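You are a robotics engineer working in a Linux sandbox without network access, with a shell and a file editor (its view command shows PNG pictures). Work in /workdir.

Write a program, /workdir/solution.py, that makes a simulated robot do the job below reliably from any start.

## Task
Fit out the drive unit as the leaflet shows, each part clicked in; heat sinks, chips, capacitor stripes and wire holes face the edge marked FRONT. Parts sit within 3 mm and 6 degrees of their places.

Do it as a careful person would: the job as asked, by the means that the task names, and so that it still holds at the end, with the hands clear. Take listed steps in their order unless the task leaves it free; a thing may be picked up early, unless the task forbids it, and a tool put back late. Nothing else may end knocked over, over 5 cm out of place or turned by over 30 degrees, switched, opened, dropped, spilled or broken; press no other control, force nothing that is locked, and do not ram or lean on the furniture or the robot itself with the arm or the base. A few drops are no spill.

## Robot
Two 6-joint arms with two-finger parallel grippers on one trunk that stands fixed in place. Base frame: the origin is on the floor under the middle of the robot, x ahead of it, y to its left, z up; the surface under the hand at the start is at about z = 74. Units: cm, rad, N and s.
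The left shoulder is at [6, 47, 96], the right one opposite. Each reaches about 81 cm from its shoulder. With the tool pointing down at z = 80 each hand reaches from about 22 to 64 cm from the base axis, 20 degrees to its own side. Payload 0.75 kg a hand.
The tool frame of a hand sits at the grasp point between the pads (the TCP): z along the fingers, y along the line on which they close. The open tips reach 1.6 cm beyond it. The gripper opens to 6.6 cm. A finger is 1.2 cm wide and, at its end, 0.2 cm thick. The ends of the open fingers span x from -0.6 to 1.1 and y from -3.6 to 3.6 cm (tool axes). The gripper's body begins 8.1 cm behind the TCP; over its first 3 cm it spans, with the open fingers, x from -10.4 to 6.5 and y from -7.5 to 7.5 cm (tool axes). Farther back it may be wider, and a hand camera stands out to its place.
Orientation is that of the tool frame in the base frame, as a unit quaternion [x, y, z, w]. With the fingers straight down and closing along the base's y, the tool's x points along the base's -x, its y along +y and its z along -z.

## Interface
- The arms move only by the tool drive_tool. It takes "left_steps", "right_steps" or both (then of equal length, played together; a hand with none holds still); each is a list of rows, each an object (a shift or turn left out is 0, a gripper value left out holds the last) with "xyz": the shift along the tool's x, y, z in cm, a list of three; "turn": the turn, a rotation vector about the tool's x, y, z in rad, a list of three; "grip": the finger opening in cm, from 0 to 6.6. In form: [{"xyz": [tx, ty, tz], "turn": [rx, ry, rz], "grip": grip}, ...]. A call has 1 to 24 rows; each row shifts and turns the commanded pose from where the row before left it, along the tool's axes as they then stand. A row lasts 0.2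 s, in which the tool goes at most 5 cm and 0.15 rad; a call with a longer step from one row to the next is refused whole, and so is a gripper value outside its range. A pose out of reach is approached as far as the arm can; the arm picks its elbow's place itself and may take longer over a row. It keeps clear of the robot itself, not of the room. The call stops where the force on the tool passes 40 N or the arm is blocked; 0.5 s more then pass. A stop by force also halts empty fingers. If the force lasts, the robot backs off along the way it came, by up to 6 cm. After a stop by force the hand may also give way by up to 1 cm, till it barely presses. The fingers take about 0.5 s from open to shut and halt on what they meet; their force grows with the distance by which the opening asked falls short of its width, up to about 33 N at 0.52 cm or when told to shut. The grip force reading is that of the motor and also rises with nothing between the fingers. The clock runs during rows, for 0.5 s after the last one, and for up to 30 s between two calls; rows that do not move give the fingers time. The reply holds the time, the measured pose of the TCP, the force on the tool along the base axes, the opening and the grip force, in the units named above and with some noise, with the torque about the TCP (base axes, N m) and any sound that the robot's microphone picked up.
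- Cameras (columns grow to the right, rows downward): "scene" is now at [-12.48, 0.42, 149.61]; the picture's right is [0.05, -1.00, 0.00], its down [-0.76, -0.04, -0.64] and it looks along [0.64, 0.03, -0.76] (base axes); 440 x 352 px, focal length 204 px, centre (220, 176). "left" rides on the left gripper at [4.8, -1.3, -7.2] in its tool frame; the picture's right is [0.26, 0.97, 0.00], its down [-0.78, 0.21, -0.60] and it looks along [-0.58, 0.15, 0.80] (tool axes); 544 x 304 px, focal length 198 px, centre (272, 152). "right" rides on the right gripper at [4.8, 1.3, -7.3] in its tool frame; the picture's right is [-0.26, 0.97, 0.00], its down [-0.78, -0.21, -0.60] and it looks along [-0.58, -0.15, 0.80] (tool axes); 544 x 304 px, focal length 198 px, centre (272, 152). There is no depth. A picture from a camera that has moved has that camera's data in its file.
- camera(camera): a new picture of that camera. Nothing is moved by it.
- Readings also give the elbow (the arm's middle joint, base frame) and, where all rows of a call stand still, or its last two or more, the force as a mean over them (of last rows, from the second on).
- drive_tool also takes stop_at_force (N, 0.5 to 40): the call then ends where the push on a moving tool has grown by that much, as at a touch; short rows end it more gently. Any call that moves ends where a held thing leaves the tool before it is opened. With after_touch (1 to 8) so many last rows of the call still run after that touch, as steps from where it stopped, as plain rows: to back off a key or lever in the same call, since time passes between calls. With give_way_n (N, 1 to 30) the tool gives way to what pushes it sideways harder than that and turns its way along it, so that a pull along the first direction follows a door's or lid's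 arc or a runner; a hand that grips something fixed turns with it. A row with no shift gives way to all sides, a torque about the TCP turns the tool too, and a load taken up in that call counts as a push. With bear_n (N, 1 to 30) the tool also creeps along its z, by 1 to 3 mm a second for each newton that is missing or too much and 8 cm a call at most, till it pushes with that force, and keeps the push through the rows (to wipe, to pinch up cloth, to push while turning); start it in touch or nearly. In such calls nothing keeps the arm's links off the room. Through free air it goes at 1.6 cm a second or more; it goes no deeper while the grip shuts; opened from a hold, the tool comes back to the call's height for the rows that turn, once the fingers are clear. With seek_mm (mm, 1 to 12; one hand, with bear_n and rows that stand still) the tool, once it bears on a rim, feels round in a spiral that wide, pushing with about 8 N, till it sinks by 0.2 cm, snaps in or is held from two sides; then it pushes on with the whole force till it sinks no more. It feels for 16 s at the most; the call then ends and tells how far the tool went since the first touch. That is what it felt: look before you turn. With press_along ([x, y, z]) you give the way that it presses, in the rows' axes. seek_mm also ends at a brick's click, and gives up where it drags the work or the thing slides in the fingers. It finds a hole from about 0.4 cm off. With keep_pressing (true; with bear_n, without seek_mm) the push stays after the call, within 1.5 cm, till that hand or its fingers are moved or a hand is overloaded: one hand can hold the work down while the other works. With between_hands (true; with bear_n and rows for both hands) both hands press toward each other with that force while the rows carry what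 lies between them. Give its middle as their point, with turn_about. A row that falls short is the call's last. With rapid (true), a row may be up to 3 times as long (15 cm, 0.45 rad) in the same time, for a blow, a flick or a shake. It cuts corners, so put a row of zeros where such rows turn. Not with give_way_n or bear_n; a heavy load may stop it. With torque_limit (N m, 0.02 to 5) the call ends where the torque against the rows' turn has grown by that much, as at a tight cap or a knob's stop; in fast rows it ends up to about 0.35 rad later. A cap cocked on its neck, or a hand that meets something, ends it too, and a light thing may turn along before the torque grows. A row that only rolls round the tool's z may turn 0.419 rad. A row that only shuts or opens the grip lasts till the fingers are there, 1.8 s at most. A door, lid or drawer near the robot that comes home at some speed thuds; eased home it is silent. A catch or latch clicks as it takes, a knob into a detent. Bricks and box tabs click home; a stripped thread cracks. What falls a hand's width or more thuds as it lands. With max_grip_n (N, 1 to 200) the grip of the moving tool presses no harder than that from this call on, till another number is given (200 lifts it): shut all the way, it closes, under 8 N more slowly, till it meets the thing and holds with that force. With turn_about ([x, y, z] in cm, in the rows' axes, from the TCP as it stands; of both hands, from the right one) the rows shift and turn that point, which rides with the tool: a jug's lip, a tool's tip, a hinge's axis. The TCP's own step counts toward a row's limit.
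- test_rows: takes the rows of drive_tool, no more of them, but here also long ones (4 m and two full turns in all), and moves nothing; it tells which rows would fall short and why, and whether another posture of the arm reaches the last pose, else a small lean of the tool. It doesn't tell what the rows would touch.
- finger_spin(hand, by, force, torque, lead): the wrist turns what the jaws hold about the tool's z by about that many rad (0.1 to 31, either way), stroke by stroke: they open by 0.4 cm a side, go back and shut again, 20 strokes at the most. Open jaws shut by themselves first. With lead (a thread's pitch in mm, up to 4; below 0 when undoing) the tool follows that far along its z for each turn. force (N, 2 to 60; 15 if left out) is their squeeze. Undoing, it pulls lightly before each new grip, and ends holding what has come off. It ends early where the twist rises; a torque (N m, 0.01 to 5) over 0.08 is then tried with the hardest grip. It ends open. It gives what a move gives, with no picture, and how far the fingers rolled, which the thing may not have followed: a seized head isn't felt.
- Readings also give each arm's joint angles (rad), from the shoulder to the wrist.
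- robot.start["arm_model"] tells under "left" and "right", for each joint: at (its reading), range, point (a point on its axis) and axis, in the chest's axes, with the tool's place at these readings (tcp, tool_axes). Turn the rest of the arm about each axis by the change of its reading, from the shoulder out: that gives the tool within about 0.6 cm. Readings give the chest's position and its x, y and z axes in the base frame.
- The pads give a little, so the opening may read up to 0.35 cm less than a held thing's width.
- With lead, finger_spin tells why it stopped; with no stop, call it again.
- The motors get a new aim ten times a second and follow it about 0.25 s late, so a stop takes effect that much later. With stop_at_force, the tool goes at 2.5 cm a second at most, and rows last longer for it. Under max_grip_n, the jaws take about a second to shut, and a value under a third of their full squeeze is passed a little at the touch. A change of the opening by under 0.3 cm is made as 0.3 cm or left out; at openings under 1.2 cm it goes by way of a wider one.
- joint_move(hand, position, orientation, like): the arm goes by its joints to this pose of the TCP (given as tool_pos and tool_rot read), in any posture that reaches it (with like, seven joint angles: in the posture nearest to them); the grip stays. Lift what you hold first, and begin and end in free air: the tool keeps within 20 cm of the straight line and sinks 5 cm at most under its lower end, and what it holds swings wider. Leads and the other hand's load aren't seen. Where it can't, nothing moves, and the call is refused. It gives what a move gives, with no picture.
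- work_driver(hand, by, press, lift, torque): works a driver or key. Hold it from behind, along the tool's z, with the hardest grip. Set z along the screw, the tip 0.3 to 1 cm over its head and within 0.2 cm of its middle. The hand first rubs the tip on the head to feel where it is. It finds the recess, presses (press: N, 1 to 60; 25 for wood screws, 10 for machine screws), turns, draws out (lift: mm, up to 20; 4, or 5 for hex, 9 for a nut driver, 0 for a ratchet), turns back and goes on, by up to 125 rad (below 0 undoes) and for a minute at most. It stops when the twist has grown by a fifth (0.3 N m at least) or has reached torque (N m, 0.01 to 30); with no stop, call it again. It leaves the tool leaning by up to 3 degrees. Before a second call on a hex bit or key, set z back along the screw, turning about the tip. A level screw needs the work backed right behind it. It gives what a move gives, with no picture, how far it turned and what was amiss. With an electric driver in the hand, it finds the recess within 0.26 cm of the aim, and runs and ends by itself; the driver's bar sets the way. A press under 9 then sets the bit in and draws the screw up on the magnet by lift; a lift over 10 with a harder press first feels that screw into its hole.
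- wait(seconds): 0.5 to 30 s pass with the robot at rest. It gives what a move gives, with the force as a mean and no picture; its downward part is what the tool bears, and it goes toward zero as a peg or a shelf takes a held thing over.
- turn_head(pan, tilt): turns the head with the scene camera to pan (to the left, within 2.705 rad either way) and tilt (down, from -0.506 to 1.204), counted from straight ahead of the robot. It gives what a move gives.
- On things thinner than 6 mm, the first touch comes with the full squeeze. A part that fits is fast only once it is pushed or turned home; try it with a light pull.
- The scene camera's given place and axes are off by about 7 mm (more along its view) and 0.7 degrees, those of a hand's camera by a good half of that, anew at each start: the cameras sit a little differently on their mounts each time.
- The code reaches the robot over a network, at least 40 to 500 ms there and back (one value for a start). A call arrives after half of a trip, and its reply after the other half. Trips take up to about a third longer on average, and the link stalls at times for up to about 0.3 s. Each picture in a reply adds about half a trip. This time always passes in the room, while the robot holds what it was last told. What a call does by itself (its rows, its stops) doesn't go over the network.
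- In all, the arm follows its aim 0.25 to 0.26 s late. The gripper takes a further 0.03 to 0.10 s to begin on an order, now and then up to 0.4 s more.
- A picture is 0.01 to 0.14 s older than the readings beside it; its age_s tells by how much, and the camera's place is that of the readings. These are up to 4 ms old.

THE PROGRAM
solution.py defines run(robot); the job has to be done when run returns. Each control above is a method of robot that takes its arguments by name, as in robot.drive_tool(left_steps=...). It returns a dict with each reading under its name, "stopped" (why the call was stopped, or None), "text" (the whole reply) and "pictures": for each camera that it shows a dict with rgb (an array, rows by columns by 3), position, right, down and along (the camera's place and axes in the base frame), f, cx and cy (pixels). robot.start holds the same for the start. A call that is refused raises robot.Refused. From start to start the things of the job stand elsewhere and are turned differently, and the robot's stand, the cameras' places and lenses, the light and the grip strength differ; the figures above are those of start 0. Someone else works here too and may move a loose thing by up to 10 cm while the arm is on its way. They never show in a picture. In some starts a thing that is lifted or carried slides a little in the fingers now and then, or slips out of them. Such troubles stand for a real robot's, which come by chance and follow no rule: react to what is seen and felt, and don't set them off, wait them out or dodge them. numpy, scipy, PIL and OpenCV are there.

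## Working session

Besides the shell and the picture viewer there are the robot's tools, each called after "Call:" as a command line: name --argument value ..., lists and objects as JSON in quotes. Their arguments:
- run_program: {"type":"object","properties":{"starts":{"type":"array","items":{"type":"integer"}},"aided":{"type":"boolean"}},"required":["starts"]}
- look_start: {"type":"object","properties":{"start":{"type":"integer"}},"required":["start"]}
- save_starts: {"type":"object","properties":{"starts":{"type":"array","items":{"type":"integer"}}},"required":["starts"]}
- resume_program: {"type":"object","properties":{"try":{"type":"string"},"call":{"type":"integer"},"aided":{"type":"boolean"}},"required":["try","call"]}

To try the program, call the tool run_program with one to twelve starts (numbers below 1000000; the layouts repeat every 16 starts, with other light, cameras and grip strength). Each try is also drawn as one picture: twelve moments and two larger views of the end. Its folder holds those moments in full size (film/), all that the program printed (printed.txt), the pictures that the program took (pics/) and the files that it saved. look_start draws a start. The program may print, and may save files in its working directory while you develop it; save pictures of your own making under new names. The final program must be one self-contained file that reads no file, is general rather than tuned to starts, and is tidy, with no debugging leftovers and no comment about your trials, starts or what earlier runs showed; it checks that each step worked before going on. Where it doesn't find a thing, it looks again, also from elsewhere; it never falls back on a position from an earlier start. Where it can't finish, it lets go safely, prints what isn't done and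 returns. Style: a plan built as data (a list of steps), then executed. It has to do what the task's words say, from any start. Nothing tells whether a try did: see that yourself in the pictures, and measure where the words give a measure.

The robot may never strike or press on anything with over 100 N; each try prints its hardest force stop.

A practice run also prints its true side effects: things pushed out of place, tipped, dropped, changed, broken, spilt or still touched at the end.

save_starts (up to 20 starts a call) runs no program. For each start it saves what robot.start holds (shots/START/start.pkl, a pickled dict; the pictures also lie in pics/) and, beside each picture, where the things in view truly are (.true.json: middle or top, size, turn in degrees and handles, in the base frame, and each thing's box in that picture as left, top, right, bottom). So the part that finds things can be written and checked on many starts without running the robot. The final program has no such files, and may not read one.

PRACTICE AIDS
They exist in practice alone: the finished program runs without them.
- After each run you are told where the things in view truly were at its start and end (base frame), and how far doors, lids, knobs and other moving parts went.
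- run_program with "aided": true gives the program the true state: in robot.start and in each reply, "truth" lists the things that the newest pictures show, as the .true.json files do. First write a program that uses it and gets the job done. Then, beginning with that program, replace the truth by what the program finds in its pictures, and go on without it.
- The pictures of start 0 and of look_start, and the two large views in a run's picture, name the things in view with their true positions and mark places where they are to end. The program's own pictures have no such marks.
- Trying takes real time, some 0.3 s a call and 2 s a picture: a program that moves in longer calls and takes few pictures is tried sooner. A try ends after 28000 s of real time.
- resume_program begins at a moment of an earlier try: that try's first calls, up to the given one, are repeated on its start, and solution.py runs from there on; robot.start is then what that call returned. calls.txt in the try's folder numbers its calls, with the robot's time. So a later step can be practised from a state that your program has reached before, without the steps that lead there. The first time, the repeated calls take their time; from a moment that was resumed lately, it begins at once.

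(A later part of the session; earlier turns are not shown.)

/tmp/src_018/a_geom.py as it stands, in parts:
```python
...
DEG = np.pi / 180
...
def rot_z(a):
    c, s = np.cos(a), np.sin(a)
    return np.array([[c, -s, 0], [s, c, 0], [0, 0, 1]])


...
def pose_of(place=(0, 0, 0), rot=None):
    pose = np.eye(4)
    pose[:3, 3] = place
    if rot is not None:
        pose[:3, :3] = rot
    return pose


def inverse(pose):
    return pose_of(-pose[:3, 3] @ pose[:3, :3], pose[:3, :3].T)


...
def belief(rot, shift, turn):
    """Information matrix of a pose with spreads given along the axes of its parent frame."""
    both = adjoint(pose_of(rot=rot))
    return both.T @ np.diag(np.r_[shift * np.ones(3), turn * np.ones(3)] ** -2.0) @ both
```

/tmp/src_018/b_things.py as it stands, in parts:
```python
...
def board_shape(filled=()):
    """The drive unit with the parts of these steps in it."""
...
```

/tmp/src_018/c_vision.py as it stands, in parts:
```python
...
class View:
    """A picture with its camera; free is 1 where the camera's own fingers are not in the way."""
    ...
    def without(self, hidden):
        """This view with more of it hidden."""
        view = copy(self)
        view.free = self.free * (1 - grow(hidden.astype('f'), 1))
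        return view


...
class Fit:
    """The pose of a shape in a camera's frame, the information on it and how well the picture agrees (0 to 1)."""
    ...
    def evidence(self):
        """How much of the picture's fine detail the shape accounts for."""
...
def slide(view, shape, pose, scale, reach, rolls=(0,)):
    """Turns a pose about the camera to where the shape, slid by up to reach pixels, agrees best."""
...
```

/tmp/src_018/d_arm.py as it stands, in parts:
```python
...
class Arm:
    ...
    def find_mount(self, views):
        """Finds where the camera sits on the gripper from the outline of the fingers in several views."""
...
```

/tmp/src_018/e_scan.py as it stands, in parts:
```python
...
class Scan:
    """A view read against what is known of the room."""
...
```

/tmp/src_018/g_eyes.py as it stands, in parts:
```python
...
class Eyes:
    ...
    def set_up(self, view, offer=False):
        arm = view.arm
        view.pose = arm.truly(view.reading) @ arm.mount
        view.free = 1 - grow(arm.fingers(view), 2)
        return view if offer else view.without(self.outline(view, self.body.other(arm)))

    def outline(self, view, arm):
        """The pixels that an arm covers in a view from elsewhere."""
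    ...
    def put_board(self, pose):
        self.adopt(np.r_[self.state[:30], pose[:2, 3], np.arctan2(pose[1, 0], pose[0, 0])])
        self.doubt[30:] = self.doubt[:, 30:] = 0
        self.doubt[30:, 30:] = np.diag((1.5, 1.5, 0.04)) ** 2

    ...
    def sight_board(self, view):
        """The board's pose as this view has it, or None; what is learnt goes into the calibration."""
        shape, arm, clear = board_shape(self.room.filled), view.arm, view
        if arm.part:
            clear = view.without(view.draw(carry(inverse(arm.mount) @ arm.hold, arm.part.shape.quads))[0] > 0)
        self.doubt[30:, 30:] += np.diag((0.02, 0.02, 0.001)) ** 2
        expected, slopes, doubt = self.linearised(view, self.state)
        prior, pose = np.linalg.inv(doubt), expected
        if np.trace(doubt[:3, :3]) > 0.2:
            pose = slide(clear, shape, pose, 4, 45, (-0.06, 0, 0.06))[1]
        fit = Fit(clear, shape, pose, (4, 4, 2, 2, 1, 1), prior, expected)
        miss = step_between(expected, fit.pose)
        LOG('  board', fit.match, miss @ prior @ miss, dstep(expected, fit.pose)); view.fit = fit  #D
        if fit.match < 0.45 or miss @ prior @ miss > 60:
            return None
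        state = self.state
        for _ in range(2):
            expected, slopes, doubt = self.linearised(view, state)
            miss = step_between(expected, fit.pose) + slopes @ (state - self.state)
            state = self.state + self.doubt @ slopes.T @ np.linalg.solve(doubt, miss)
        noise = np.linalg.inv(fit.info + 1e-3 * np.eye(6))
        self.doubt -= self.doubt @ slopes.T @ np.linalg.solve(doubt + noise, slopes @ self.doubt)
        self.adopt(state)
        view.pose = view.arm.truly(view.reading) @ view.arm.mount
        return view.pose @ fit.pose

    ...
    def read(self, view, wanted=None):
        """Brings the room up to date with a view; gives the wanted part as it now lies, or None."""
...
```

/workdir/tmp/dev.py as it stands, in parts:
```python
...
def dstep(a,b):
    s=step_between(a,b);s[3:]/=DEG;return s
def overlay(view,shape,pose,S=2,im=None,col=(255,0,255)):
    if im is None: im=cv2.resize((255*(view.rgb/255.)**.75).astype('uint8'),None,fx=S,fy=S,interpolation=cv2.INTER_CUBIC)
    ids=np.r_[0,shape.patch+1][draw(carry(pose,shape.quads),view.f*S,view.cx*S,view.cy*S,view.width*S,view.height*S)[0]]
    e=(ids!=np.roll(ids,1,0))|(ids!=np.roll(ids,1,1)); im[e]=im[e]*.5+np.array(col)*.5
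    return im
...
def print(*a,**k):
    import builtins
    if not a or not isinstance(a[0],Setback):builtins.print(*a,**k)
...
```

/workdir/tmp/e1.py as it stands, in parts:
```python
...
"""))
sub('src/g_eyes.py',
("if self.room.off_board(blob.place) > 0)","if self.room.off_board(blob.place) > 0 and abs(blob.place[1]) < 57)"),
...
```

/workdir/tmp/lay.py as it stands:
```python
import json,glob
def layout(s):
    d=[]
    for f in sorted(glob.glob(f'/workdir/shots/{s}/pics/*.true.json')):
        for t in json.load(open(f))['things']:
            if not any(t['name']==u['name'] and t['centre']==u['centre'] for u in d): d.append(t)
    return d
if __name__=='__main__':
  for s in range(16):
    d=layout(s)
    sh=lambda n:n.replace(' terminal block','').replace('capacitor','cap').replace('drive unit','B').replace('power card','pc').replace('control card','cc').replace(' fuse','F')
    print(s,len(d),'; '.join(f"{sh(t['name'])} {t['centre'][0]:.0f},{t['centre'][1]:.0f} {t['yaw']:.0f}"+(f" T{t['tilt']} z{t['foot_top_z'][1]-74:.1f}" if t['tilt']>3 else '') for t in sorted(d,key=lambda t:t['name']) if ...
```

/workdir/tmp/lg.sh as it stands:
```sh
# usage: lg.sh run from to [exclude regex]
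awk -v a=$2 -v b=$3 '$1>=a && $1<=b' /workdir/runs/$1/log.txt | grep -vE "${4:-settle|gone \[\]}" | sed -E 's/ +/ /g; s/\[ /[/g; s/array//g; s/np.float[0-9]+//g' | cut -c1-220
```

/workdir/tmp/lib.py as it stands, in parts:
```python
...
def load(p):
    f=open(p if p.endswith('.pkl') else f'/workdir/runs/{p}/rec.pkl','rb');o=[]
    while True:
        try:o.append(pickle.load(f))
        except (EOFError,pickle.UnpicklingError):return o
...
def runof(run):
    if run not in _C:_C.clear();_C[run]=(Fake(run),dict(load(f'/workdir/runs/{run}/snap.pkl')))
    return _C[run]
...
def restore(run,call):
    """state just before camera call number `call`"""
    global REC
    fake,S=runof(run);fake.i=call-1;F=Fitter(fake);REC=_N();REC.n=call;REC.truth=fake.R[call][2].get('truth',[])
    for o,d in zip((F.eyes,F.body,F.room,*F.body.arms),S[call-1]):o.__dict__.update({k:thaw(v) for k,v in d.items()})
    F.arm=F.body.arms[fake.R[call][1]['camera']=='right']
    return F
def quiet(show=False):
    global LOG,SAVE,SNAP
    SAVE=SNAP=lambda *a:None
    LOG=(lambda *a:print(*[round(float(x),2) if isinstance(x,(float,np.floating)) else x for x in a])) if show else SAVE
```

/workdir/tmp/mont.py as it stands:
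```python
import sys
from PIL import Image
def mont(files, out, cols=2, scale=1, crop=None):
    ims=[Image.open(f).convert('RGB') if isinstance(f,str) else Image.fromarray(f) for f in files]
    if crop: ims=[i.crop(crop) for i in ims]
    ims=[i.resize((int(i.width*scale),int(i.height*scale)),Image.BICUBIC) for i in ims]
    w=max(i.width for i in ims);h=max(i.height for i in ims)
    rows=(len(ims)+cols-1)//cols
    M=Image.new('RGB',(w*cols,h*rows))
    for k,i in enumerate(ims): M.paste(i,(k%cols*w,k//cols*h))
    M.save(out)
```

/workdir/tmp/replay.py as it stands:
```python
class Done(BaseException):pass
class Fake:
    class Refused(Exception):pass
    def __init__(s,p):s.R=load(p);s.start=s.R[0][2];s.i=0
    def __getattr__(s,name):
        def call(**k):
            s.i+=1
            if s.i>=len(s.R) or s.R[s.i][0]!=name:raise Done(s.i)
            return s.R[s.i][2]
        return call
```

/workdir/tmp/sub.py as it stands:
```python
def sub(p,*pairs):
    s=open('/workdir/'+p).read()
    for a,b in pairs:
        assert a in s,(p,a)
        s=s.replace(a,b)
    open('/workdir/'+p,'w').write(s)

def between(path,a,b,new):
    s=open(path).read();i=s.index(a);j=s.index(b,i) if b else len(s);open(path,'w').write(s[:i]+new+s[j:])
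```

Call:
run_program --starts '[16,25,21,30,17,20,39,24,26,27]' --aided true

```text
start 16: the program ran to its end; ended at 1526 s after 927 calls; force stops 0; side effects: none; picture: runs/018_start16/film.png
truly, at the start (base frame, cm): drive unit middle [45.5, -5.2, 76.0], turned 83.0 degrees; power card middle [47.5, 32.0, 77.0], turned -90.0 degrees; power card middle [47.5, 25.0, 77.0], turned -90.0 degrees; power card middle [47.5, 18.0, 77.0], turned -90.0 degrees; control card middle [42.0, 22.0, 77.0], turned -90.0 degrees; relay middle [20.1, 22.7, 75.8], turned 56.0 degrees; relay middle [60.1, 22.6, 75.8], turned -44.0 degrees; relay middle [46.0, 44.2, 75.8], turned 81.0 degrees; capacitor middle [43.1, -25.4, 76.0], turned 152.0 degrees; capacitor middle [31.8, -43.5, 76.0], turned 93.0 degrees; choke middle [39.8, -44.5, 75.2], turned 73.0 degrees; choke middle [47.1, -43.6, 75.2], turned 61.0 degrees; blue fuse middle [24.3, 34.8, 74.4], turned -80.0 degrees; red fuse middle [38.7, 35.4, 75.7], turned 0.0 degrees; yellow fuse middle [60.5, 38.0, 74.4], turned -38.0 degrees; three-way terminal block middle [30.9, -14.5, 75.3], turned -171.0 degrees
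truly, at the end (base frame, cm): drive unit middle [45.5, -5.2, 76.0], turned 84.0 degrees; power card middle [38.0, -14.4, 79.2], turned 84.0 degrees; power card middle [38.7, -7.9, 79.3], turned 84.0 degrees; power card middle [39.4, -1.3, 79.2], turned 83.0 degrees; control card middle [39.8, 5.6, 79.3], turned 83.0 degrees; relay middle [42.8, -11.2, 78.4], turned -96.0 degrees; relay middle [42.3, -16.0, 78.5], turned 84.0 degrees; capacitor middle [44.5, 5.2, 78.7], turned 81.0 degrees; choke middle [49.3, 4.7, 77.9], turned -96.0 degrees; choke middle [48.6, -1.1, 77.9], turned 83.0 degrees; blue fuse middle [47.0, -16.5, 78.3], turned 84.0 degrees; red fuse middle [47.5, -11.6, 78.4], turned 84.0 degrees; five-way terminal block middle [52.4, -10.0, 78.0], turned 83.0 degrees; two-way terminal block middle [53.2, -3.6, 78.0], turned 83.0 degrees; four-way terminal block middle [53.9, 2.9, 78.0], turned 83.0 degrees
All parts are clicked in.

start 25: the program ran to its end; ended at 162 s after 92 calls; force stops 0; side effects: none; picture: runs/018_start25/film.png
truly, at the start (base frame, cm): drive unit middle [54.0, 0.5, 76.0], turned -89.0 degrees; power card middle [52.5, 37.0, 77.0], turned -90.0 degrees; power card middle [52.5, 30.0, 77.0], turned -90.0 degrees; power card middle [52.5, 23.0, 77.0], turned -90.0 degrees; control card middle [47.0, 27.0, 77.0], turned -90.0 degrees; relay middle [68.8, 39.5, 75.8], turned 172.0 degrees; relay middle [35.8, 11.7, 75.8], turned -173.0 degrees; relay middle [43.6, 18.2, 76.2], turned 102.0 degrees; capacitor middle [34.3, -12.7, 76.0], turned -45.0 degrees; capacitor middle [56.7, -18.5, 76.0], turned -69.0 degrees; choke middle [57.4, -23.4, 75.2], turned 2.0 degrees; choke middle [26.9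, -3.5, 75.2], turned -1.0 degrees; blue fuse middle [26.9, 10.2, 74.4], turned 130.0 degrees; red fuse middle [57.1, 24.9, 75.6], turned 0.0 degrees; yellow fuse middle [34.7, 2.4, 74.4], turned 129.0 degrees; three-way terminal block middle [29.9, -39.0, 75.3], turned -114.0 degrees
truly, at the end (base frame, cm): drive unit middle [54.0, 0.5, 76.0], turned -89.0 degrees; power card middle [52.5, 37.0, 77.0], turned -90.0 degrees; power card middle [52.5, 30.0, 77.0], turned -90.0 degrees; power card middle [52.5, 23.0, 77.0], turned -90.0 degrees; control card middle [47.0, 27.0, 77.0], turned -90.0 degrees; relay middle [68.8, 39.5, 75.8], turned 172.0 degrees; relay middle [35.8, 11.7, 75.8], turned -173.0 degrees; relay middle [43.6, 18.2, 76.2], turned 102.0 degrees; capacitor middle [34.3, -12.7, 76.0], turned -45.0 degrees; capacitor middle [56.7, -18.5, 76.0], turned -69.0 degrees; choke middle [57.4, -23.4, 75.2], turned 2.0 degrees; choke middle [26.9, -3.5, 75.2], turned -1.0 degrees; blue fuse middle [26.9, 10.2, 74.4], turned 130.0 degrees; yellow fuse middle [34.7, 2.4, 74.4], turned 129.0 degrees; three-way terminal block middle [29.9, -39.0, 75.3], turned -114.0 degrees; five-way terminal block middle [41.5, -0.1, 75.3], turned 95.0 degrees
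Not clicked in: power card, power card, power card, control card, relay, relay, relay, capacitor, capacitor, choke, choke, blue fuse, red fuse, yellow fuse, 3-way terminal block, 5-way terminal block, 2-way terminal block, 4-way terminal block

start 21: the program ran to its end; ended at 1729 s after 1003 calls; force stops 0; side effects: none; picture: runs/018_start21/film.png
truly, at the start (base frame, cm): drive unit middle [45.3, -4.8, 76.0], turned -90.0 degrees; power card middle [52.5, 32.0, 77.0], turned -90.0 degrees; power card middle [52.5, 25.0, 77.0], turned -90.0 degrees; power card middle [52.5, 18.0, 77.0], turned -90.0 degrees; control card middle [47.0, 22.0, 77.0], turned -90.0 degrees; relay middle [60.1, 12.5, 75.8], turned 99.0 degrees; relay middle [60.9, -8.3, 75.8], turned 100.0 degrees; relay middle [37.8, 11.4, 75.4], turned 1.0 degrees; capacitor middle [49.3, -25.3, 76.0], turned -153.0 degrees; capacitor middle [44.7, -44.5, 76.0], turned -95.0 degrees; choke middle [27.2, -6.1, 75.2], turned -158.0 degrees; choke middle [41.7, -27.4, 75.2], turned 94.0 degrees; blue fuse middle [58.8, 22.5, 74.4], turned -7.0 degrees; red fuse middle [49.1, 44.2, 74.4], turned -48.0 degrees; yellow fuse middle [66.4, 26.5, 74.4], turned -20.0 degrees; three-way terminal block middle [53.3, -32.9, 75.3], turned 142.0 degrees
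truly, at the end (base frame, cm): drive unit middle [45.3, -4.7, 76.0], turned -90.0 degrees; power card middle [51.8, -1.4, 79.3], turned -90.0 degrees; power card middle [51.8, -8.0, 79.3], turned -91.0 degrees; power card middle [51.9, 5.3, 79.3], turned -90.0 degrees; control card middle [52.1, -15.0, 79.4], turned -91.0 degrees; relay middle [47.4, 6.3, 78.5], turned 89.0 degrees; relay middle [29.5, -12.2, 75.8], turned -90.0 degrees; relay middle [47.4, 1.4, 78.4], turned 88.0 degrees; capacitor middle [47.5, -9.3, 78.7], turned -88.0 degrees; capacitor middle [47.4, -15.1, 78.7], turned -89.0 degrees; choke middle [42.6, -15.0, 77.9], turned 90.0 degrees; choke middle [42.7, -9.2, 77.9], turned 0.0 degrees; blue fuse middle [42.7, 6.3, 78.3], turned -90.0 degrees; red fuse middle [42.6, 1.5, 78.3], turned 88.0 degrees; yellow fuse middle [42.6, -3.3, 78.3], turned -90.0 degrees; three-way terminal block middle [38.0, 6.1, 78.0], turned -90.0 degrees
Not clicked in: relay

start 30: the program ran to its end; ended at 1079 s after 711 calls; force stops 0; side effects: none; picture: runs/018_start30/film.png
truly, at the start (base frame, cm): drive unit middle [49.7, -3.5, 76.0], turned -85.0 degrees; power card middle [57.5, 32.0, 77.0], turned -90.0 degrees; power card middle [57.5, 25.0, 77.0], turned -90.0 degrees; power card middle [57.5, 18.0, 77.0], turned -90.0 degrees; control card middle [52.0, 22.0, 77.0], turned -90.0 degrees; relay middle [34.2, 40.0, 75.8], turned 95.0 degrees; relay middle [68.1, 25.2, 75.8], turned -105.0 degrees; relay middle [36.3, 21.6, 75.8], turned -141.0 degrees; capacitor middle [46.0, -23.9, 76.0], turned 159.0 degrees; capacitor middle [58.8, -28.9, 76.0], turned -45.0 degrees; choke middle [65.3, -16.0, 75.2], turned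 138.0 degrees; choke middle [42.0, -36.3, 75.2], turned -21.0 degrees; blue fuse middle [42.9, 42.6, 74.4], turned -117.0 degrees; red fuse middle [66.0, 31.8, 74.4], turned -6.0 degrees; yellow fuse middle [49.1, 34.7, 75.7], turned 4.0 degrees; three-way terminal block middle [53.9, -39.2, 75.3], turned 24.0 degrees
truly, at the end (base frame, cm): drive unit middle [49.7, -3.5, 76.0], turned -85.0 degrees; power card middle [55.2, 7.1, 79.3], turned -84.0 degrees; power card middle [56.5, -6.1, 79.3], turned -85.0 degrees; power card middle [55.9, 0.5, 79.3], turned -84.0 degrees; control card middle [57.4, -12.9, 79.3], turned -85.0 degrees; relay middle [50.7, 7.6, 78.5], turned -85.0 degrees; relay middle [51.1, 2.8, 78.5], turned -85.0 degrees; relay middle [51.5, -1.9, 78.4], turned -85.0 degrees; capacitor middle [52.8, -13.6, 78.7], turned -84.0 degrees; capacitor middle [52.3, -7.8, 78.7], turned -85.0 degrees; choke middle [48.0, -14.0, 77.9], turned 97.0 degrees; choke middle [47.5, -8.2, 77.9], turned -85.0 degrees; blue fuse middle [45.9, 7.2, 78.3], turned 95.0 degrees; red fuse middle [46.4, 2.4, 78.3], turned 97.0 degrees; three-way terminal block middle [41.3, 6.6, 78.0], turned -85.0 degrees; five-way terminal block middle [41.9, -0.2, 78.0], turned -85.0 degrees
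All parts are clicked in.

start 17: the program ran to its end; ended at 1204 s after 704 calls; force stops 0; side effects: none; picture: runs/018_start17/film.png
truly, at the start (base frame, cm): drive unit middle [43.0, -2.7, 76.0], turned 3.0 degrees; power card middle [47.5, 32.0, 77.0], turned -90.0 degrees; power card middle [47.5, 25.0, 77.0], turned -90.0 degrees; power card middle [47.5, 18.0, 77.0], turned -90.0 degrees; control card middle [42.0, 22.0, 77.0], turned -90.0 degrees; relay middle [57.1, 20.9, 75.8], turned 76.0 degrees; relay middle [24.1, -2.4, 75.8], turned -76.0 degrees; relay middle [60.4, 16.2, 75.8], turned -83.0 degrees; capacitor middle [54.9, -20.5, 76.0], turned -159.0 degrees; capacitor middle [54.9, -30.5, 76.0], turned 100.0 degrees; choke middle [27.9, -17.0, 75.2], turned 44.0 degrees; choke middle [27.6, -33.1, 75.2], turned 169.0 degrees; blue fuse middle [53.2, 15.5, 74.4], turned 99.0 degrees; red fuse middle [24.0, 42.8, 74.4], turned -87.0 degrees; yellow fuse middle [40.5, 12.5, 74.5], turned 2.0 degrees; three-way terminal block middle [32.7, -32.1, 75.3], turned -137.0 degrees
truly, at the end (base frame, cm): drive unit middle [42.9, -2.7, 76.0], turned 3.0 degrees; power card middle [39.2, 3.6, 79.2], turned 3.0 degrees; power card middle [45.8, 3.9, 79.2], turned 3.0 degrees; power card middle [32.6, 3.3, 79.2], turned 3.0 degrees; relay middle [31.9, -1.3, 78.4], turned 3.0 degrees; relay middle [36.7, -1.0, 78.4], turned 3.0 degrees; relay middle [41.4, -0.8, 78.5], turned -177.0 degrees; capacitor middle [53.1, 0.0, 78.7], turned 3.0 degrees; capacitor middle [47.3, -0.3, 78.7], turned 3.0 degrees; choke middle [47.6, -5.1, 77.9], turned -87.0 degrees; choke middle [53.4, -4.8, 77.9], turned -86.0 degrees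; blue fuse middle [32.1, -5.9, 78.3], turned 4.0 degrees; red fuse middle [36.9, -5.7, 78.3], turned 3.0 degrees; yellow fuse middle [41.7, -5.5, 78.3], turned 3.0 degrees; three-way terminal block middle [32.5, -10.6, 78.0], turned 3.0 degrees; five-way terminal block middle [39.3, -10.3, 78.0], turned 2.0 degrees
All parts are clicked in.

start 20: the program ran to its end; ended at 1113 s after 754 calls; force stops 0; side effects: none; picture: runs/018_start20/film.png
truly, at the start (base frame, cm): drive unit middle [47.6, -7.6, 76.0], turned -87.0 degrees; power card middle [57.5, 32.0, 77.0], turned -90.0 degrees; power card middle [57.5, 25.0, 77.0], turned -90.0 degrees; power card middle [57.5, 18.0, 77.0], turned -90.0 degrees; control card middle [52.0, 22.0, 77.0], turned -90.0 degrees; relay middle [33.4, 18.2, 75.8], turned 2.0 degrees; relay middle [45.9, 44.1, 75.8], turned 42.0 degrees; relay middle [65.0, 22.3, 75.8], turned -167.0 degrees; capacitor middle [51.8, -30.8, 76.0], turned 36.0 degrees; capacitor middle [57.2, -27.1, 76.0], turned -85.0 degrees; choke middle [61.9, -44.2, 75.2], turned 144.0 degrees; blue fuse middle [32.2, -1.6, 74.4], turned 109.0 degrees; red fuse middle [54.7, 11.7, 74.7], turned 65.0 degrees; three-way terminal block middle [71.6, -27.9, 75.3], turned -156.0 degrees; five-way terminal block middle [40.6, -34.4, 75.3], turned -46.0 degrees; two-way terminal block middle [34.3, -41.1, 75.3], turned -37.0 degrees
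truly, at the end (base frame, cm): drive unit middle [47.6, -7.6, 76.0], turned -87.0 degrees; power card middle [53.7, 2.6, 79.2], turned -87.0 degrees; power card middle [54.0, -3.9, 79.2], turned -87.0 degrees; power card middle [54.3, -10.6, 79.3], turned -88.0 degrees; control card middle [54.9, -17.4, 79.3], turned -88.0 degrees; choke middle [45.5, -18.0, 77.9], turned -177.0 degrees; choke middle [45.2, -12.2, 77.9], turned 92.0 degrees; blue fuse middle [44.4, 3.3, 78.3], turned 93.0 degrees; red fuse middle [44.6, -1.6, 78.3], turned -88.0 degrees; yellow fuse middle [44.9, -6.3, 78.3], turned -88.0 degrees; five-way terminal block middle [40.0, -4.0, 78.0], turned -88.0 degrees; four-way terminal block middle [40.6, -17.0, 78.0], turned -88.0 degrees
All parts are clicked in.

start 39: the program ran to its end; ended at 1079 s after 702 calls; force stops 0; side effects: none; picture: runs/018_start39/film.png
truly, at the start (base frame, cm): drive unit middle [29.7, -4.5, 76.0], turned -89.0 degrees; power card middle [42.5, 32.0, 77.0], turned -90.0 degrees; power card middle [42.5, 25.0, 77.0], turned -90.0 degrees; power card middle [42.5, 18.0, 77.0], turned -90.0 degrees; control card middle [37.0, 22.0, 77.0], turned -90.0 degrees; relay middle [57.8, 29.5, 75.8], turned 146.0 degrees; relay middle [51.9, 13.2, 75.8], turned -78.0 degrees; relay middle [34.2, 39.0, 74.9], turned 112.0 degrees; capacitor middle [37.3, -22.8, 76.0], turned 173.0 degrees; capacitor middle [40.2, -34.0, 76.0], turned 142.0 degrees; choke middle [46.1, -30.4, 75.2], turned 112.0 degrees; choke middle [46.5, -4.6, 75.2], turned 63.0 degrees; blue fuse middle [36.4, 45.4, 74.4], turned 102.0 degrees; red fuse middle [50.0, 25.3, 74.4], turned -114.0 degrees; yellow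 fuse middle [28.2, 12.9, 74.8], turned -83.0 degrees; three-way terminal block middle [43.0, -23.5, 75.3], turned 179.0 degrees
truly, at the end (base frame, cm): drive unit middle [29.7, -4.5, 76.0], turned -89.0 degrees; power card middle [36.1, 5.6, 79.3], turned -89.0 degrees; power card middle [36.2, -1.0, 79.2], turned -89.0 degrees; power card middle [36.3, -7.6, 79.3], turned -89.0 degrees; control card middle [36.8, -14.5, 79.3], turned -88.0 degrees; relay middle [31.5, 6.6, 78.4], turned -89.0 degrees; relay middle [31.6, 1.8, 78.4], turned 92.0 degrees; relay middle [31.7, -3.0, 78.4], turned -89.0 degrees; capacitor middle [32.1, -14.7, 78.7], turned -89.0 degrees; capacitor middle [32.0, -8.9, 78.7], turned -87.0 degrees; choke middle [27.2, -9.0, 77.9], turned 1.0 degrees; choke middle [27.3, -14.8, 77.9], turned 91.0 degrees; blue fuse middle [26.9, 6.4, 78.4], turned -91.0 degrees; red fuse middle [26.9, 1.6, 78.4], turned -89.0 degrees; yellow fuse middle [27.0, -3.2, 78.3], turned -89.0 degrees; three-way terminal block middle [22.2, 6.2, 78.0], turned -89.0 degrees
All parts are clicked in.

start 24: the program ran to its end; ended at 1290 s after 734 calls; force stops 0; side effects: none; picture: runs/018_start24/film.png
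truly, at the start (base frame, cm): drive unit middle [48.4, -9.9, 76.0], turned 2.0 degrees; power card middle [52.5, 32.0, 77.0], turned -90.0 degrees; power card middle [52.5, 25.0, 77.0], turned -90.0 degrees; power card middle [52.5, 18.0, 77.0], turned -90.0 degrees; control card middle [47.0, 22.0, 77.0], turned -90.0 degrees; relay middle [60.1, 9.2, 75.8], turned 55.0 degrees; relay middle [67.5, 31.7, 75.8], turned -20.0 degrees; relay middle [60.0, 14.9, 75.8], turned -163.0 degrees; capacitor middle [52.1, -29.0, 76.0], turned -139.0 degrees; capacitor middle [44.4, -32.5, 76.0], turned -93.0 degrees; choke middle [40.2, -24.3, 75.2], turned 55.0 degrees; choke middle [67.6, -33.8, 75.2], turned 156.0 degrees; blue fuse middle [42.2, 6.2, 74.4], turned -161.0 degrees; red fuse middle [26.4, 16.0, 74.4], turned -142.0 degrees; yellow fuse middle [50.7, 6.0, 74.4], turned -71.0 degrees; three-way terminal block middle [26.1, -9.2, 75.3], turned 123.0 degrees
truly, at the end (base frame, cm): drive unit middle [48.3, -9.9, 76.0], turned 2.0 degrees; power card middle [44.7, -3.5, 79.2], turned 2.0 degrees; power card middle [38.1, -3.7, 79.3], turned 2.0 degrees; power card middle [52.5, 18.0, 77.0], turned -90.0 degrees; relay middle [42.1, -8.1, 78.5], turned 3.0 degrees; relay middle [46.9, -7.9, 78.4], turned -178.0 degrees; relay middle [37.3, -8.2, 78.5], turned -177.0 degrees; capacitor middle [52.8, -7.6, 78.7], turned 3.0 degrees; capacitor middle [58.6, -7.4, 78.7], turned 0.0 degrees; choke middle [52.9, -12.4, 77.9], turned 2.0 degrees; choke middle [58.7, -12.2, 77.9], turned -178.0 degrees; red fuse middle [42.2, -12.8, 78.3], turned 2.0 degrees; yellow fuse middle [47.0, -12.7, 78.3], turned 2.0 degrees; three-way terminal block middle [37.7,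 -17.6, 78.0], turned 2.0 degrees; five-way terminal block middle [44.5, -17.4, 78.0], turned 2.0 degrees; four-way terminal block middle [57.5, -17.0, 78.0], turned 2.0 degrees
Not clicked in: power card

start 26: the program ran to its end; ended at 1380 s after 912 calls; force stops 0; side effects: none; picture: runs/018_start26/film.png
truly, at the start (base frame, cm): drive unit middle [43.3, -4.8, 76.0], turned -108.0 degrees; power card middle [57.5, 32.0, 77.0], turned -90.0 degrees; power card middle [57.5, 25.0, 77.0], turned -90.0 degrees; power card middle [57.5, 18.0, 77.0], turned -90.0 degrees; control card middle [52.0, 22.0, 77.0], turned -90.0 degrees; relay middle [34.5, 42.4, 75.8], turned 84.0 degrees; relay middle [64.5, 23.6, 75.8], turned 78.0 degrees; relay middle [61.0, 8.8, 75.8], turned -180.0 degrees; capacitor middle [67.3, -22.7, 76.0], turned 110.0 degrees; capacitor middle [45.4, -36.4, 76.0], turned 76.0 degrees; choke middle [59.8, -26.7, 75.2], turned 56.0 degrees; choke middle [67.7, -31.1, 75.2], turned 43.0 degrees; blue fuse middle [30.1, 32.3, 74.4], turned -130.0 degrees; red fuse middle [32.3, 15.5, 74.4], turned -52.0 degrees; yellow fuse middle [65.4, 31.8, 74.4], turned 157.0 degrees; three-way terminal block middle [67.3, -15.2, 75.3], turned -180.0 degrees
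truly, at the end (base frame, cm): drive unit middle [43.0, -4.3, 76.0], turned -107.0 degrees; power card middle [52.0, 3.4, 79.2], turned -107.0 degrees; power card middle [50.1, -2.9, 79.2], turned -107.0 degrees; power card middle [48.3, -9.2, 79.2], turned -106.0 degrees; control card middle [46.6, -16.0, 79.3], turned -107.0 degrees; relay middle [48.0, 5.7, 78.5], turned -106.0 degrees; relay middle [46.7, 1.1, 78.4], turned 74.0 degrees; relay middle [45.3, -3.5, 78.5], turned 75.0 degrees; capacitor middle [42.1, -14.8, 78.7], turned -107.0 degrees; capacitor middle [43.8, -9.2, 78.7], turned -106.0 degrees; choke middle [39.2, -7.9, 77.9], turned -16.0 degrees; choke middle [37.5, -13.4, 77.9], turned -16.0 degrees; blue fuse middle [43.5, 7.0, 78.3], turned -107.0 degrees; red fuse middle [42.1, 2.4, 78.3], turned 72.0 degrees; yellow fuse middle [40.8, -2.2, 78.3], turned 72.0 degrees; five-way terminal block middle [37.0, 1.6, 78.0], turned -106.0 degrees
All parts are clicked in.

start 27: the program ran to its end; ended at 1341 s after 848 calls; force stops 0; side effects: none; picture: runs/018_start27/film.png
truly, at the start (base frame, cm): drive unit middle [46.2, -0.5, 76.0], turned 37.0 degrees; power card middle [52.5, 37.0, 77.0], turned -90.0 degrees; power card middle [52.5, 30.0, 77.0], turned -90.0 degrees; power card middle [52.5, 23.0, 77.0], turned -90.0 degrees; control card middle [47.0, 27.0, 77.0], turned -90.0 degrees; relay middle [58.2, 19.7, 75.8], turned -65.0 degrees; relay middle [62.9, 36.0, 75.8], turned 117.0 degrees; relay middle [25.5, 29.5, 75.8], turned 29.0 degrees; capacitor middle [42.4, -23.3, 76.0], turned 176.0 degrees; capacitor middle [49.8, -29.2, 76.0], turned -156.0 degrees; choke middle [53.8, -22.0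, 75.2], turned -72.0 degrees; choke middle [36.2, -20.9, 75.2], turned 47.0 degrees; blue fuse middle [36.0, 50.9, 74.4], turned 146.0 degrees; red fuse middle [56.8, 28.6, 74.4], turned 90.0 degrees; three-way terminal block middle [31.2, -32.0, 75.3], turned -121.0 degrees; five-way terminal block middle [33.4, -41.6, 75.3], turned -144.0 degrees
truly, at the end (base frame, cm): drive unit middle [46.2, -0.5, 76.0], turned 37.0 degrees; power card middle [34.3, -1.3, 79.2], turned 36.0 degrees; power card middle [45.0, 6.6, 79.3], turned 36.0 degrees; power card middle [39.6, 2.7, 79.3], turned 36.0 degrees; control card middle [50.3, 11.0, 79.3], turned 36.0 degrees; relay middle [40.1, -2.6, 78.5], turned -144.0 degrees; relay middle [36.2, -5.5, 78.4], turned 37.0 degrees; relay middle [43.9, 0.2, 78.5], turned 37.0 degrees; capacitor middle [48.5, 3.9, 78.7], turned 35.0 degrees; blue fuse middle [39.0, -9.3, 78.3], turned 36.0 degrees; red fuse middle [42.8, -6.4, 78.3], turned 37.0 degrees; yellow fuse middle [46.7, -3.5, 78.3], turned 36.0 degrees; three-way terminal block middle [42.0, -12.9, 78.0], turned 36.0 degrees; five-way terminal block middle [47.4, -8.8, 78.0], turned 37.0 degrees
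All parts are clicked in.
```

```bash
cd /workdir; for r in runs/018_*; do echo == $r; grep -E "SETBACK|END|INSPECTED|HIGHER|<<" $r/log.txt | grep -v -E "snap|<< \['stopped" | cut -c1-130 | uniq -f2 -c; done
```

```text
== runs/018_start16
      1 557 907 SETBACK the fingers missed the red fuse
      1 618 1006 SETBACK the fingers missed the yellow fuse
      1 621 1012 SETBACK the yellow fuse is not where it was
      3 870 1441 SETBACK the drive unit is not in sight
      1 927 1525 END [] cpu 73.05
== runs/018_start17
      1 162 297 SETBACK the control card may have slid
      1 166 304   INSPECTED [-0.06  0.06 -0.05  0.67  0.41  0.27]
      1 704 1204 END [] cpu 57.94
== runs/018_start20
      1 230 354 SETBACK the relay may have slid
      1 234 360   INSPECTED [ 0.   -0.   -0.03  0.49 -0.02 -0.26]
      1 754 1113 END [] cpu 63.45
== runs/018_start21
      1 223 379 SETBACK the control card did not click in
      1 227 385   INSPECTED [-0.1  -0.08  0.42 -1.19  3.67  0.57]
      1 250 422 SETBACK the control card did not click in
      1 254 428   INSPECTED [  1.11  -0.12   1.07  -3.97 -12.4    0.23]
      1 256 438 SETBACK the control card may have slid
      1 260 446   INSPECTED [-0.08 -0.05 -1.3   3.05  7.98 -0.88]
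      1 291 493 SETBACK the control card did not click in
      1 295 499   INSPECTED [ 0.02 -0.22  1.43 -4.14 -9.1   2.68]
      1 353 600 SETBACK the control card did not click in
      1 357 607   INSPECTED [-0.68  0.16  0.21  1.29  7.34 -0.65]
      1 516 866 SETBACK the relay may have slid
      1 521 877   INSPECTED [ 0.03  0.55 -0.67 11.07 -0.02  0.51]
      1 524 886 SETBACK the relay may have slid
      1 529 897   INSPECTED [ 0.    0.04 -0.01  0.23  0.03  0.  ]
      1 532 906 SETBACK the relay may have slid
      1 537 916   INSPECTED [ 0.    0.05 -0.02  0.39 -0.01  0.08]
      1 540 925 SETBACK the relay may have slid
      1 545 936   INSPECTED [-0.01  0.03  0.    0.12  0.08  0.08]
      1 548 945 SETBACK the relay may have slid
      1 553 956   INSPECTED [ 0.    0.04 -0.01  0.29  0.01  0.02]
      1 556 965 SETBACK the relay may have slid
      1 561 976   INSPECTED [-0.    0.04 -0.01  0.2   0.09  0.04]
      1 564 984 SETBACK the relay may have slid
      1 569 995   INSPECTED [-0.    0.03 -0.01  0.12 -0.   -0.06]
      1 572 1004 SETBACK the relay may have slid
      1 577 1015   INSPECTED [-0.01  0.04  0.    0.22  0.07  0.14]
      1 580 1024 SETBACK the relay may have slid
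      1 585 1035   INSPECTED [ 0.    0.03 -0.01  0.09 -0.1  -0.07]
      1 588 1044 SETBACK the relay may have slid
      1 1003 1729 END ['relay'] cpu 101.74
== runs/018_start24
     10 144 275 SETBACK no grip leads from the power card to its socket
      1 734 1290 END ['power card'] cpu 129.35
== runs/018_start25
     10 11 21 SETBACK the left camera does not make out the drive unit
      1 92 162 END ['power card', 'power card', 'power card', 'control card', 'relay', 'relay', 'relay', 'capacitor', 'capacitor', 'choke'
== runs/018_start26
      1 127 195 SETBACK the power card may have slid
      1 132 205   INSPECTED [ 0.09  0.47  0.02  5.37 -0.83 -0.29]
      1 303 488 SETBACK the relay did not click in
      1 308 497   INSPECTED [ 0.04  0.08 -0.14  2.28 -0.92 -0.61]
      1 489 755 SETBACK the fingers missed the choke
      1 493 764 SETBACK the choke is not where it was
      1 668 1006   HIGHER 1.19
      1 707 1062 SETBACK the yellow fuse may have slid
      1 711 1068   INSPECTED [-0.52 -0.44 -0.08  0.06 -0.29  7.75]
      1 780 1185 SETBACK the 3-way terminal block may have slid
      1 784 1191   INSPECTED [-0.14  0.   -0.16 -0.26 -3.16  0.22]
      1 912 1380 END [] cpu 89.35
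== runs/018_start27
      1 392 606 SETBACK the fingers missed the capacitor
      1 395 614 SETBACK the capacitor is not where it was
      1 848 1341 END [] cpu 59.06
== runs/018_start30
      1 459 691 SETBACK the blue fuse may have slid
      1 463 698   INSPECTED [ 0.02 -0.2  -0.05 -1.54 -0.19  0.2 ]
      1 711 1079 END [] cpu 62.51
== runs/018_start39
      1 532 820 SETBACK the fingers missed the yellow fuse
      1 702 1079 END [] cpu 60.62
```

```bash
cd /workdir && head -20 runs/018_start25/log.txt | cut -c1-160; cat tmp/raw.py; python3 - <<'EOF'
exec(open('/workdir/tmp/lib.py').read())
R=load('018_start25')
print([(i,r[0],r[1].get('camera')) for i,r in enumerate(R[:20])])
EOF
```

```text
10 16   board 0.39 2.15 [ 0.59 -0.98  0.34 -0.66  1.21 -3.68]
10 16   board 0.33 4.74 [ 0.01  0.3   0.03 -1.68 -4.07 -0.02]
10 16   board 0.42 1.83 [ 0.29 -0.39 -0.37 -1.48  1.77 -2.26]
11 21 SETBACK the left camera does not make out the drive unit
19 32   board 0.37 1.0 [ 0.53 -0.71  0.43 -0.64  0.28 -2.16]
19 32   board 0.36 3.75 [ 0.05  0.39 -0.05  0.2  -3.47 -0.4 ]
19 32   board 0.4 1.99 [ 0.25 -0.39 -0.29 -1.46  1.91 -2.03]
20 36 SETBACK the left camera does not make out the drive unit
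28 48   board 0.39 0.9 [ 0.49 -0.51  0.16 -0.45  0.81 -2.26]
28 48   board 0.35 5.13 [ 0.12  0.39  0.01 -0.19 -4.16 -0.89]
28 48   board 0.42 2.09 [ 0.29 -0.36 -0.33 -1.54  1.9  -2.14]
29 52 SETBACK the left camera does not make out the drive unit
37 63   board 0.42 0.92 [ 0.46 -0.2   0.14 -1.13 -0.93 -1.82]
37 63   board 0.34 4.49 [ 0.09  0.42 -0.04 -0.2  -3.89 -0.52]
37 63   board 0.43 1.81 [ 0.26 -0.34 -0.39 -1.35  1.95 -2.12]
38 68 SETBACK the left camera does not make out the drive unit
46 79   board 0.37 0.84 [ 0.59 -0.69  0.45 -0.61 -0.8  -2.3 ]
46 79   board 0.34 2.76 [ 0.14  0.39 -0.01 -0.61 -3.23  0.08]
46 79   board 0.42 1.47 [ 0.34 -0.33 -0.46 -1.2   1.77 -2.24]
47 84 SETBACK the left camera does not make out the drive unit
# raw.py run n1,n2 cols scale crop -> tmp/a.png
import sys,pickle
sys.path.insert(0,'/workdir/tmp')
from mont import mont
a=sys.argv
F=[]
for run,ns in zip(a[1].split('/'),a[2].split('/')):
    f=open(f'/workdir/runs/{run}/rec.pkl','rb');R=[]
    while True:
        try:R.append(pickle.load(f))
        except Exception:break
    F+=[(255*(list(R[int(n)][2]['pictures'].values())[0]['rgb']/255.)**.75).astype('uint8') for n in ns.split(',')]
mont(F,'/workdir/tmp/a.png',int(a[3]) if len(a)>3 else 2,float(a[4]) if len(a)>4 else 1.4,tuple(map(int,a[5].split(','))) if len(a)>5 else None)
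[(0, 'start', None), (1, 'drive_tool', None), (2, 'drive_tool', None), (3, 'camera', 'scene'), (4, 'camera', 'left'), (5, 'drive_tool', None), (6, 'camera', 'left'), (7, 'drive_tool', None), (8, 'camera', 'left'), (9, 'drive_tool', None), (10, 'camera', 'left'), (11, 'drive_tool', None), (12, 'camera', 'scene'), (13, 'camera', 'left'), (14, 'drive_tool', None), (15, 'camera', 'left'), (16, 'drive_tool', None), (17, 'camera', 'left'), (18, 'drive_tool', None), (19, 'camera', 'left')]
```

```bash
cd /workdir && cat > tmp/c9.py <<'EOF'
exec(open('/workdir/tmp/lib.py').read())
quiet(True)
R=load('018_start25')
fake,S=runof('018_start25')
F=restore('018_start25',4)
print(F.eyes.state[30:]*[1,1,1/DEG])
view=View(R[3][2]['pictures']['scene'])
for arm in F.body.arms: view=view.without(F.eyes.outline(view,arm))
scan=Scan(view,F.room)
shape=board_shape(())
ims=[]
for q in (0,180):
    pose=inverse(view.pose)@F.room.board@pose_of(rot=rot_z(q*DEG))
    start = slide(view, shape, pose, 1, 6, (-0.08, 0, 0.08))[1]
    fit=Fit(view, shape, start, (1,) * 4, belief(np.eye(3), (3, 3, 0.1), (0.005, 0.005, 0.2)), pose)
    print(q,fit.match,fit.evidence(),dstep(pose,fit.pose))
    ims.append(overlay(view,shape,fit.pose,S=6)[6*130:6*215,6*170:6*280])
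ims.append(cv2.resize(view.rgb,None,fx=6,fy=6,interpolation=cv2.INTER_CUBIC)[6*130:6*215,6*170:6*280])
mont(ims,'/workdir/tmp/a.png',3,0.8)
EOF
python3 tmp/c9.py; sed -n '/^class Fit/,$p' src/c_vision.py
```

```text
[ 56.82   0.48 -89.32]
0 0.7356584668159485 1802.26708984375 [-0.03  0.01  0.11  0.15  0.17  0.24]
180 0.5049939751625061 54.528076171875 [-0.6  -1.77  0.03 -0.03  0.01  0.32]
class Fit:
    """The pose of a shape in a camera's frame, the information on it and how well the picture agrees (0 to 1)."""

    def __init__(self, view, shape, pose, scales, prior, expected=None):
        self.pose, self.info, self.match, self.sketch = pose, np.zeros((6, 6)), 0.0, None
        expected = pose if expected is None else expected
        for scale in scales:
            window = view.window(carry(self.pose, shape.corners), scale)
            if min(window[2:] - window[:2]) < 8:
                return
            self.sketch = Sketch(view, shape, self.pose, scale, window, 6.0 if scale == 1 else 20.0)
            self.improve(self.sketch, prior, expected)

    def improve(self, sketch, prior, expected):
        v, u, points, slopes = sketch.slopes(self.pose)
        if len(u) < 12:
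            self.match = 0.0
            return
        seen, wanted, flat = detail(sketch.seen), sketch.model[v, u], slopes.reshape(-1, 6)
        plot = np.zeros(sketch.free.shape, 'f')
        plot[v, u] = 1
        density = cv2.blur(plot, (5, 5))[v, u]
        for _ in range(5):
            p = carry(self.pose, points)
            places = p[:, :2] / p[:, 2:] * sketch.f + (sketch.cx - 0.5, sketch.cy - 0.5)
            found = cv2.remap(seen, places.astype('f')[None], None, cv2.INTER_LINEAR)[0]
            miss = found - wanted
            plot[v, u] = np.einsum('ij,ij->i', miss, miss)
            weight = 0.15 / (12 + cv2.blur(plot, (5, 5))[v, u] / density)
            weighted = flat * np.repeat(weight, 3)[:, None]
            self.info = (weighted.T @ flat).astype(float)
            pull = prior @ step_between(self.pose, expected) - weighted.T @ miss.ravel()
            self.pose = stepped(self.pose, np.linalg.solve(self.info + prior, pull))
        even = 1 / (150 + blur(cv2.transform(sketch.model ** 2, np.ones((1, 3))), 2.0)[v, u, None])
        self.match = float((even * found * wanted).sum() / np.sqrt((even * found ** 2).sum() * (even * wanted ** 2).sum() + 1e-9))

    def evidence(self):
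        """How much of the picture's fine detail the shape accounts for."""
        if self.sketch is None:
            return 0.0
        seen = detail(self.sketch.seen)
        plain, rest = (np.log(40 + (d * d).sum(2)) for d in (seen, seen - self.sketch.model))
        return float(((plain - rest) * (grow(self.sketch.inside, 3) > 0) * (1 - grow(1 - self.sketch.free, 2))).sum())


def slide(view, shape, pose, scale, reach, rolls=(0,)):
    """Turns a pose about the camera to where the shape, slid by up to reach pixels, agrees best."""
    best = (-np.inf, pose)
    pad = int(reach / scale) + 1
    for roll in rolls:
        middle = carry(pose, (shape.low + shape.high) / 2)
        rolled = pose_of(rot=rot_of(middle / norm(middle) * roll)) @ pose
        window = view.window(carry(rolled, shape.corners), scale, pad + 3)
        if min(window[2:] - window[:2]) < 8:
            continue
        sketch = Sketch(view, shape, rolled, scale, window, np.inf)
        free = 1 - grow(1 - sketch.free, 1)
        v, u = np.nonzero(sketch.inside * free)
        if len(u) < 5:
            continue
        seen, drawn = (d * (free / np.sqrt(blur((d * d).sum(2), 2.0) + 100))[..., None]
                       for d in (detail(sketch.seen), detail(sketch.drawn)))
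        drawn *= grow(sketch.inside, 2)[..., None]
        scores = cv2.matchTemplate(np.pad(seen, ((pad, pad), (pad, pad), (0, 0))), drawn, cv2.TM_CCORR)
        scores /= (drawn ** 2).sum() + 1e-6
        _, score, _, at = cv2.minMaxLoc(scores)
        if score > best[0]:
            a = np.array([u.mean() + 0.5 - sketch.cx, v.mean() + 0.5 - sketch.cy, sketch.f])
            b = a + (at[0] - pad, at[1] - pad, 0)
            best = (score, pose_of(rot=rot_of(np.cross(a, b) / norm(a) / norm(b))) @ rolled)
    return best
```

View /workdir/tmp/a.png

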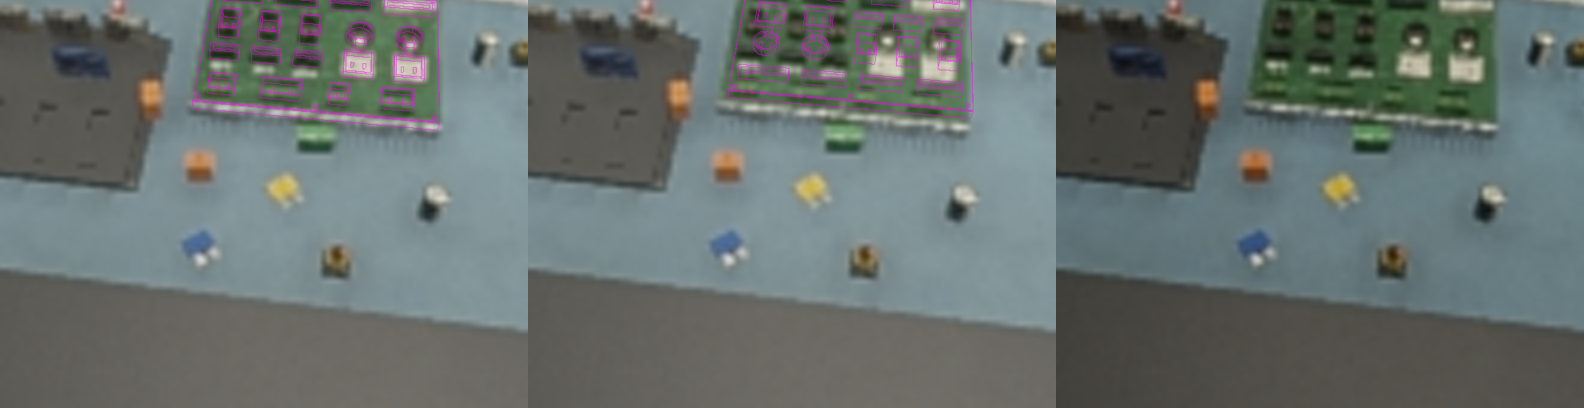

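```bash
cd /workdir && cat > tmp/e3.py <<'EOF'
from sub import *
sub('src/g_eyes.py',
("""        if np.trace(doubt[:3, :3]) > 0.2:
            pose = slide(clear, shape, pose, 4, 45, (-0.06, 0, 0.06))[1]
""","""        if np.trace(doubt[:3, :3]) > 0.2:
            shifts = itertools.product((-4, -2, 0, 2, 4) if self.doubt[30, 30] > 2 else (0,), repeat=2)
            slid = [slide(clear, shape, pose @ pose_of((x, y, 0)), 4, 45, (-0.06, 0, 0.06)) for x, y in shifts]
            pose = max(slid, key=lambda each: each[0])[1]
"""),
("np.diag((1.5, 1.5, 0.04))","np.diag((2, 2, 0.04))"))
EOF
PYTHONPATH=tmp python3 tmp/e3.py; cat > tmp/c9.py <<'EOF'
exec(open('/workdir/tmp/lib.py').read())
quiet(True)
for run in ['018_start25','018_start16','018_start39','018_start27','016_start3']:
    fake,S=runof(run);R=fake.R
    cams=[i for i,r in enumerate(R[:30]) if r[1].get('camera')=='left'][:4]
    F=restore(run,cams[0]);arm=F.arm;views=[]
    for c in cams:
        G=restore(run,c);v=G.eyes.view(G.arm);v.arm=arm;views.append(v)
    arm.find_mount(views);t=time.time()
    for v in views[1:]:F.eyes.sight_board(F.eyes.set_up(v))
    print(run,F.eyes.state[30:],time.time()-t)
EOF
python3 tmp/c9.py; sh tmp/lg.sh 018_start16 850 885 | cut -c1-150
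```

```text
  board 0.79 3.5 [ 0.39 -3.35  0.24 -0.15 -0.75 -1.58]
  board 0.71 1.38 [-0.23 -0.01 -0.09 -0.19  0.13  0.2 ]
  board 0.79 2.37 [ 0.06 -0.03 -0.05  0.08 -0.18 -0.26]
018_start25 [54.43  0.96 -1.57] 0.7284975051879883
  board 0.8 1.73 [ 0.53  0.41 -0.2  -0.89 -2.82 -0.84]
  board 0.67 7.69 [ 0.   -0.31  0.23 -1.28 -0.41 -0.26]
  board 0.82 5.71 [-0.19  0.29 -0.05  0.29  0.22  0.09]
018_start16 [45.86 -6.04  1.45] 0.8184778690338135
  board 0.85 3.07 [ 1.08 -1.07  0.84 -2.78 -3.37  0.8 ]
  board 0.74 1.39 [-0.05 -0.11  0.01 -0.21  0.46 -0.17]
  board 0.7 5.22 [ 0.05 -0.35 -0.05 -0.55 -0.03 -0.08]
018_start39 [29.97 -3.84 -1.54] 0.8004367351531982
  board 0.75 3.4 [-1.95 -0.08  0.43 -2.1  -0.55  1.61]
  board 0.69 1.44 [ 0.23  0.12 -0.02  0.07 -0.17 -0.12]
  board 0.77 1.02 [ 0.1  -0.07  0.05 -0.03 -0.03  0.19]
018_start27 [46.22 -0.58  0.65] 0.7611143589019775
  board 0.74 3.1 [ 1.46 -0.58 -0.01  2.29 -2.97 -0.61]
  board 0.62 6.52 [ 0.04  0.19 -0.07  1.3   0.21  0.  ]
  board 0.74 3.8 [-0.   -0.1   0.07 -0.03 -0.69  0.03]
016_start3 [47.35  0.85 -0.06] 0.8273663520812988
855 1419 shut 3.12 3.24 [-0.04 0.11 0.1 0.36 -0.03 -0.03]
858 1422 hold firm 0.63 1855 loose 0.61 1735 [0. -0.01 -0.01 -0.12 -0.1 0.1 ]
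858 1422 move 0 1.92 0
860 1426 hold firm 0.62 2123 loose 0.51 1917 [-0.11 0.28 0.33 -3.67 0.17 -0.27]
860 1426 board 0.63 65.09 [0.2 0.13 0.08 1.86 -0.34 0.34]
860 1426 board 0.57 65.36 [0.16 0.14 0.17 2.11 -0.1 0.53]
870 1441 SETBACK the drive unit is not in sight
870 1441 move 0 2.04 0
872 1445 hold firm 0.66 2082 loose 0.65 2072 [-0.01 0.02 0.03 -0.43 0.09 -0.14]
872 1445 board 0.66 113.88 [0.16 0.13 0.23 2.79 -0.3 0.37]
872 1445 board 0.66 115.04 [0.16 0.13 0.23 2.8 -0.31 0.38]
882 1459 SETBACK the drive unit is not in sight
882 1459 move 0 2.12 0
884 1463 hold firm 0.67 1946 loose 0.67 1922 [-0. 0.01 0.01 -0.24 0.03 -0.1 ]
884 1463 board 0.68 110.17 [0.22 0.12 0.26 2.75 -0.24 0.12]
884 1463 board 0.68 109.2 [0.22 0.12 0.26 2.74 -0.23 0.12]
```

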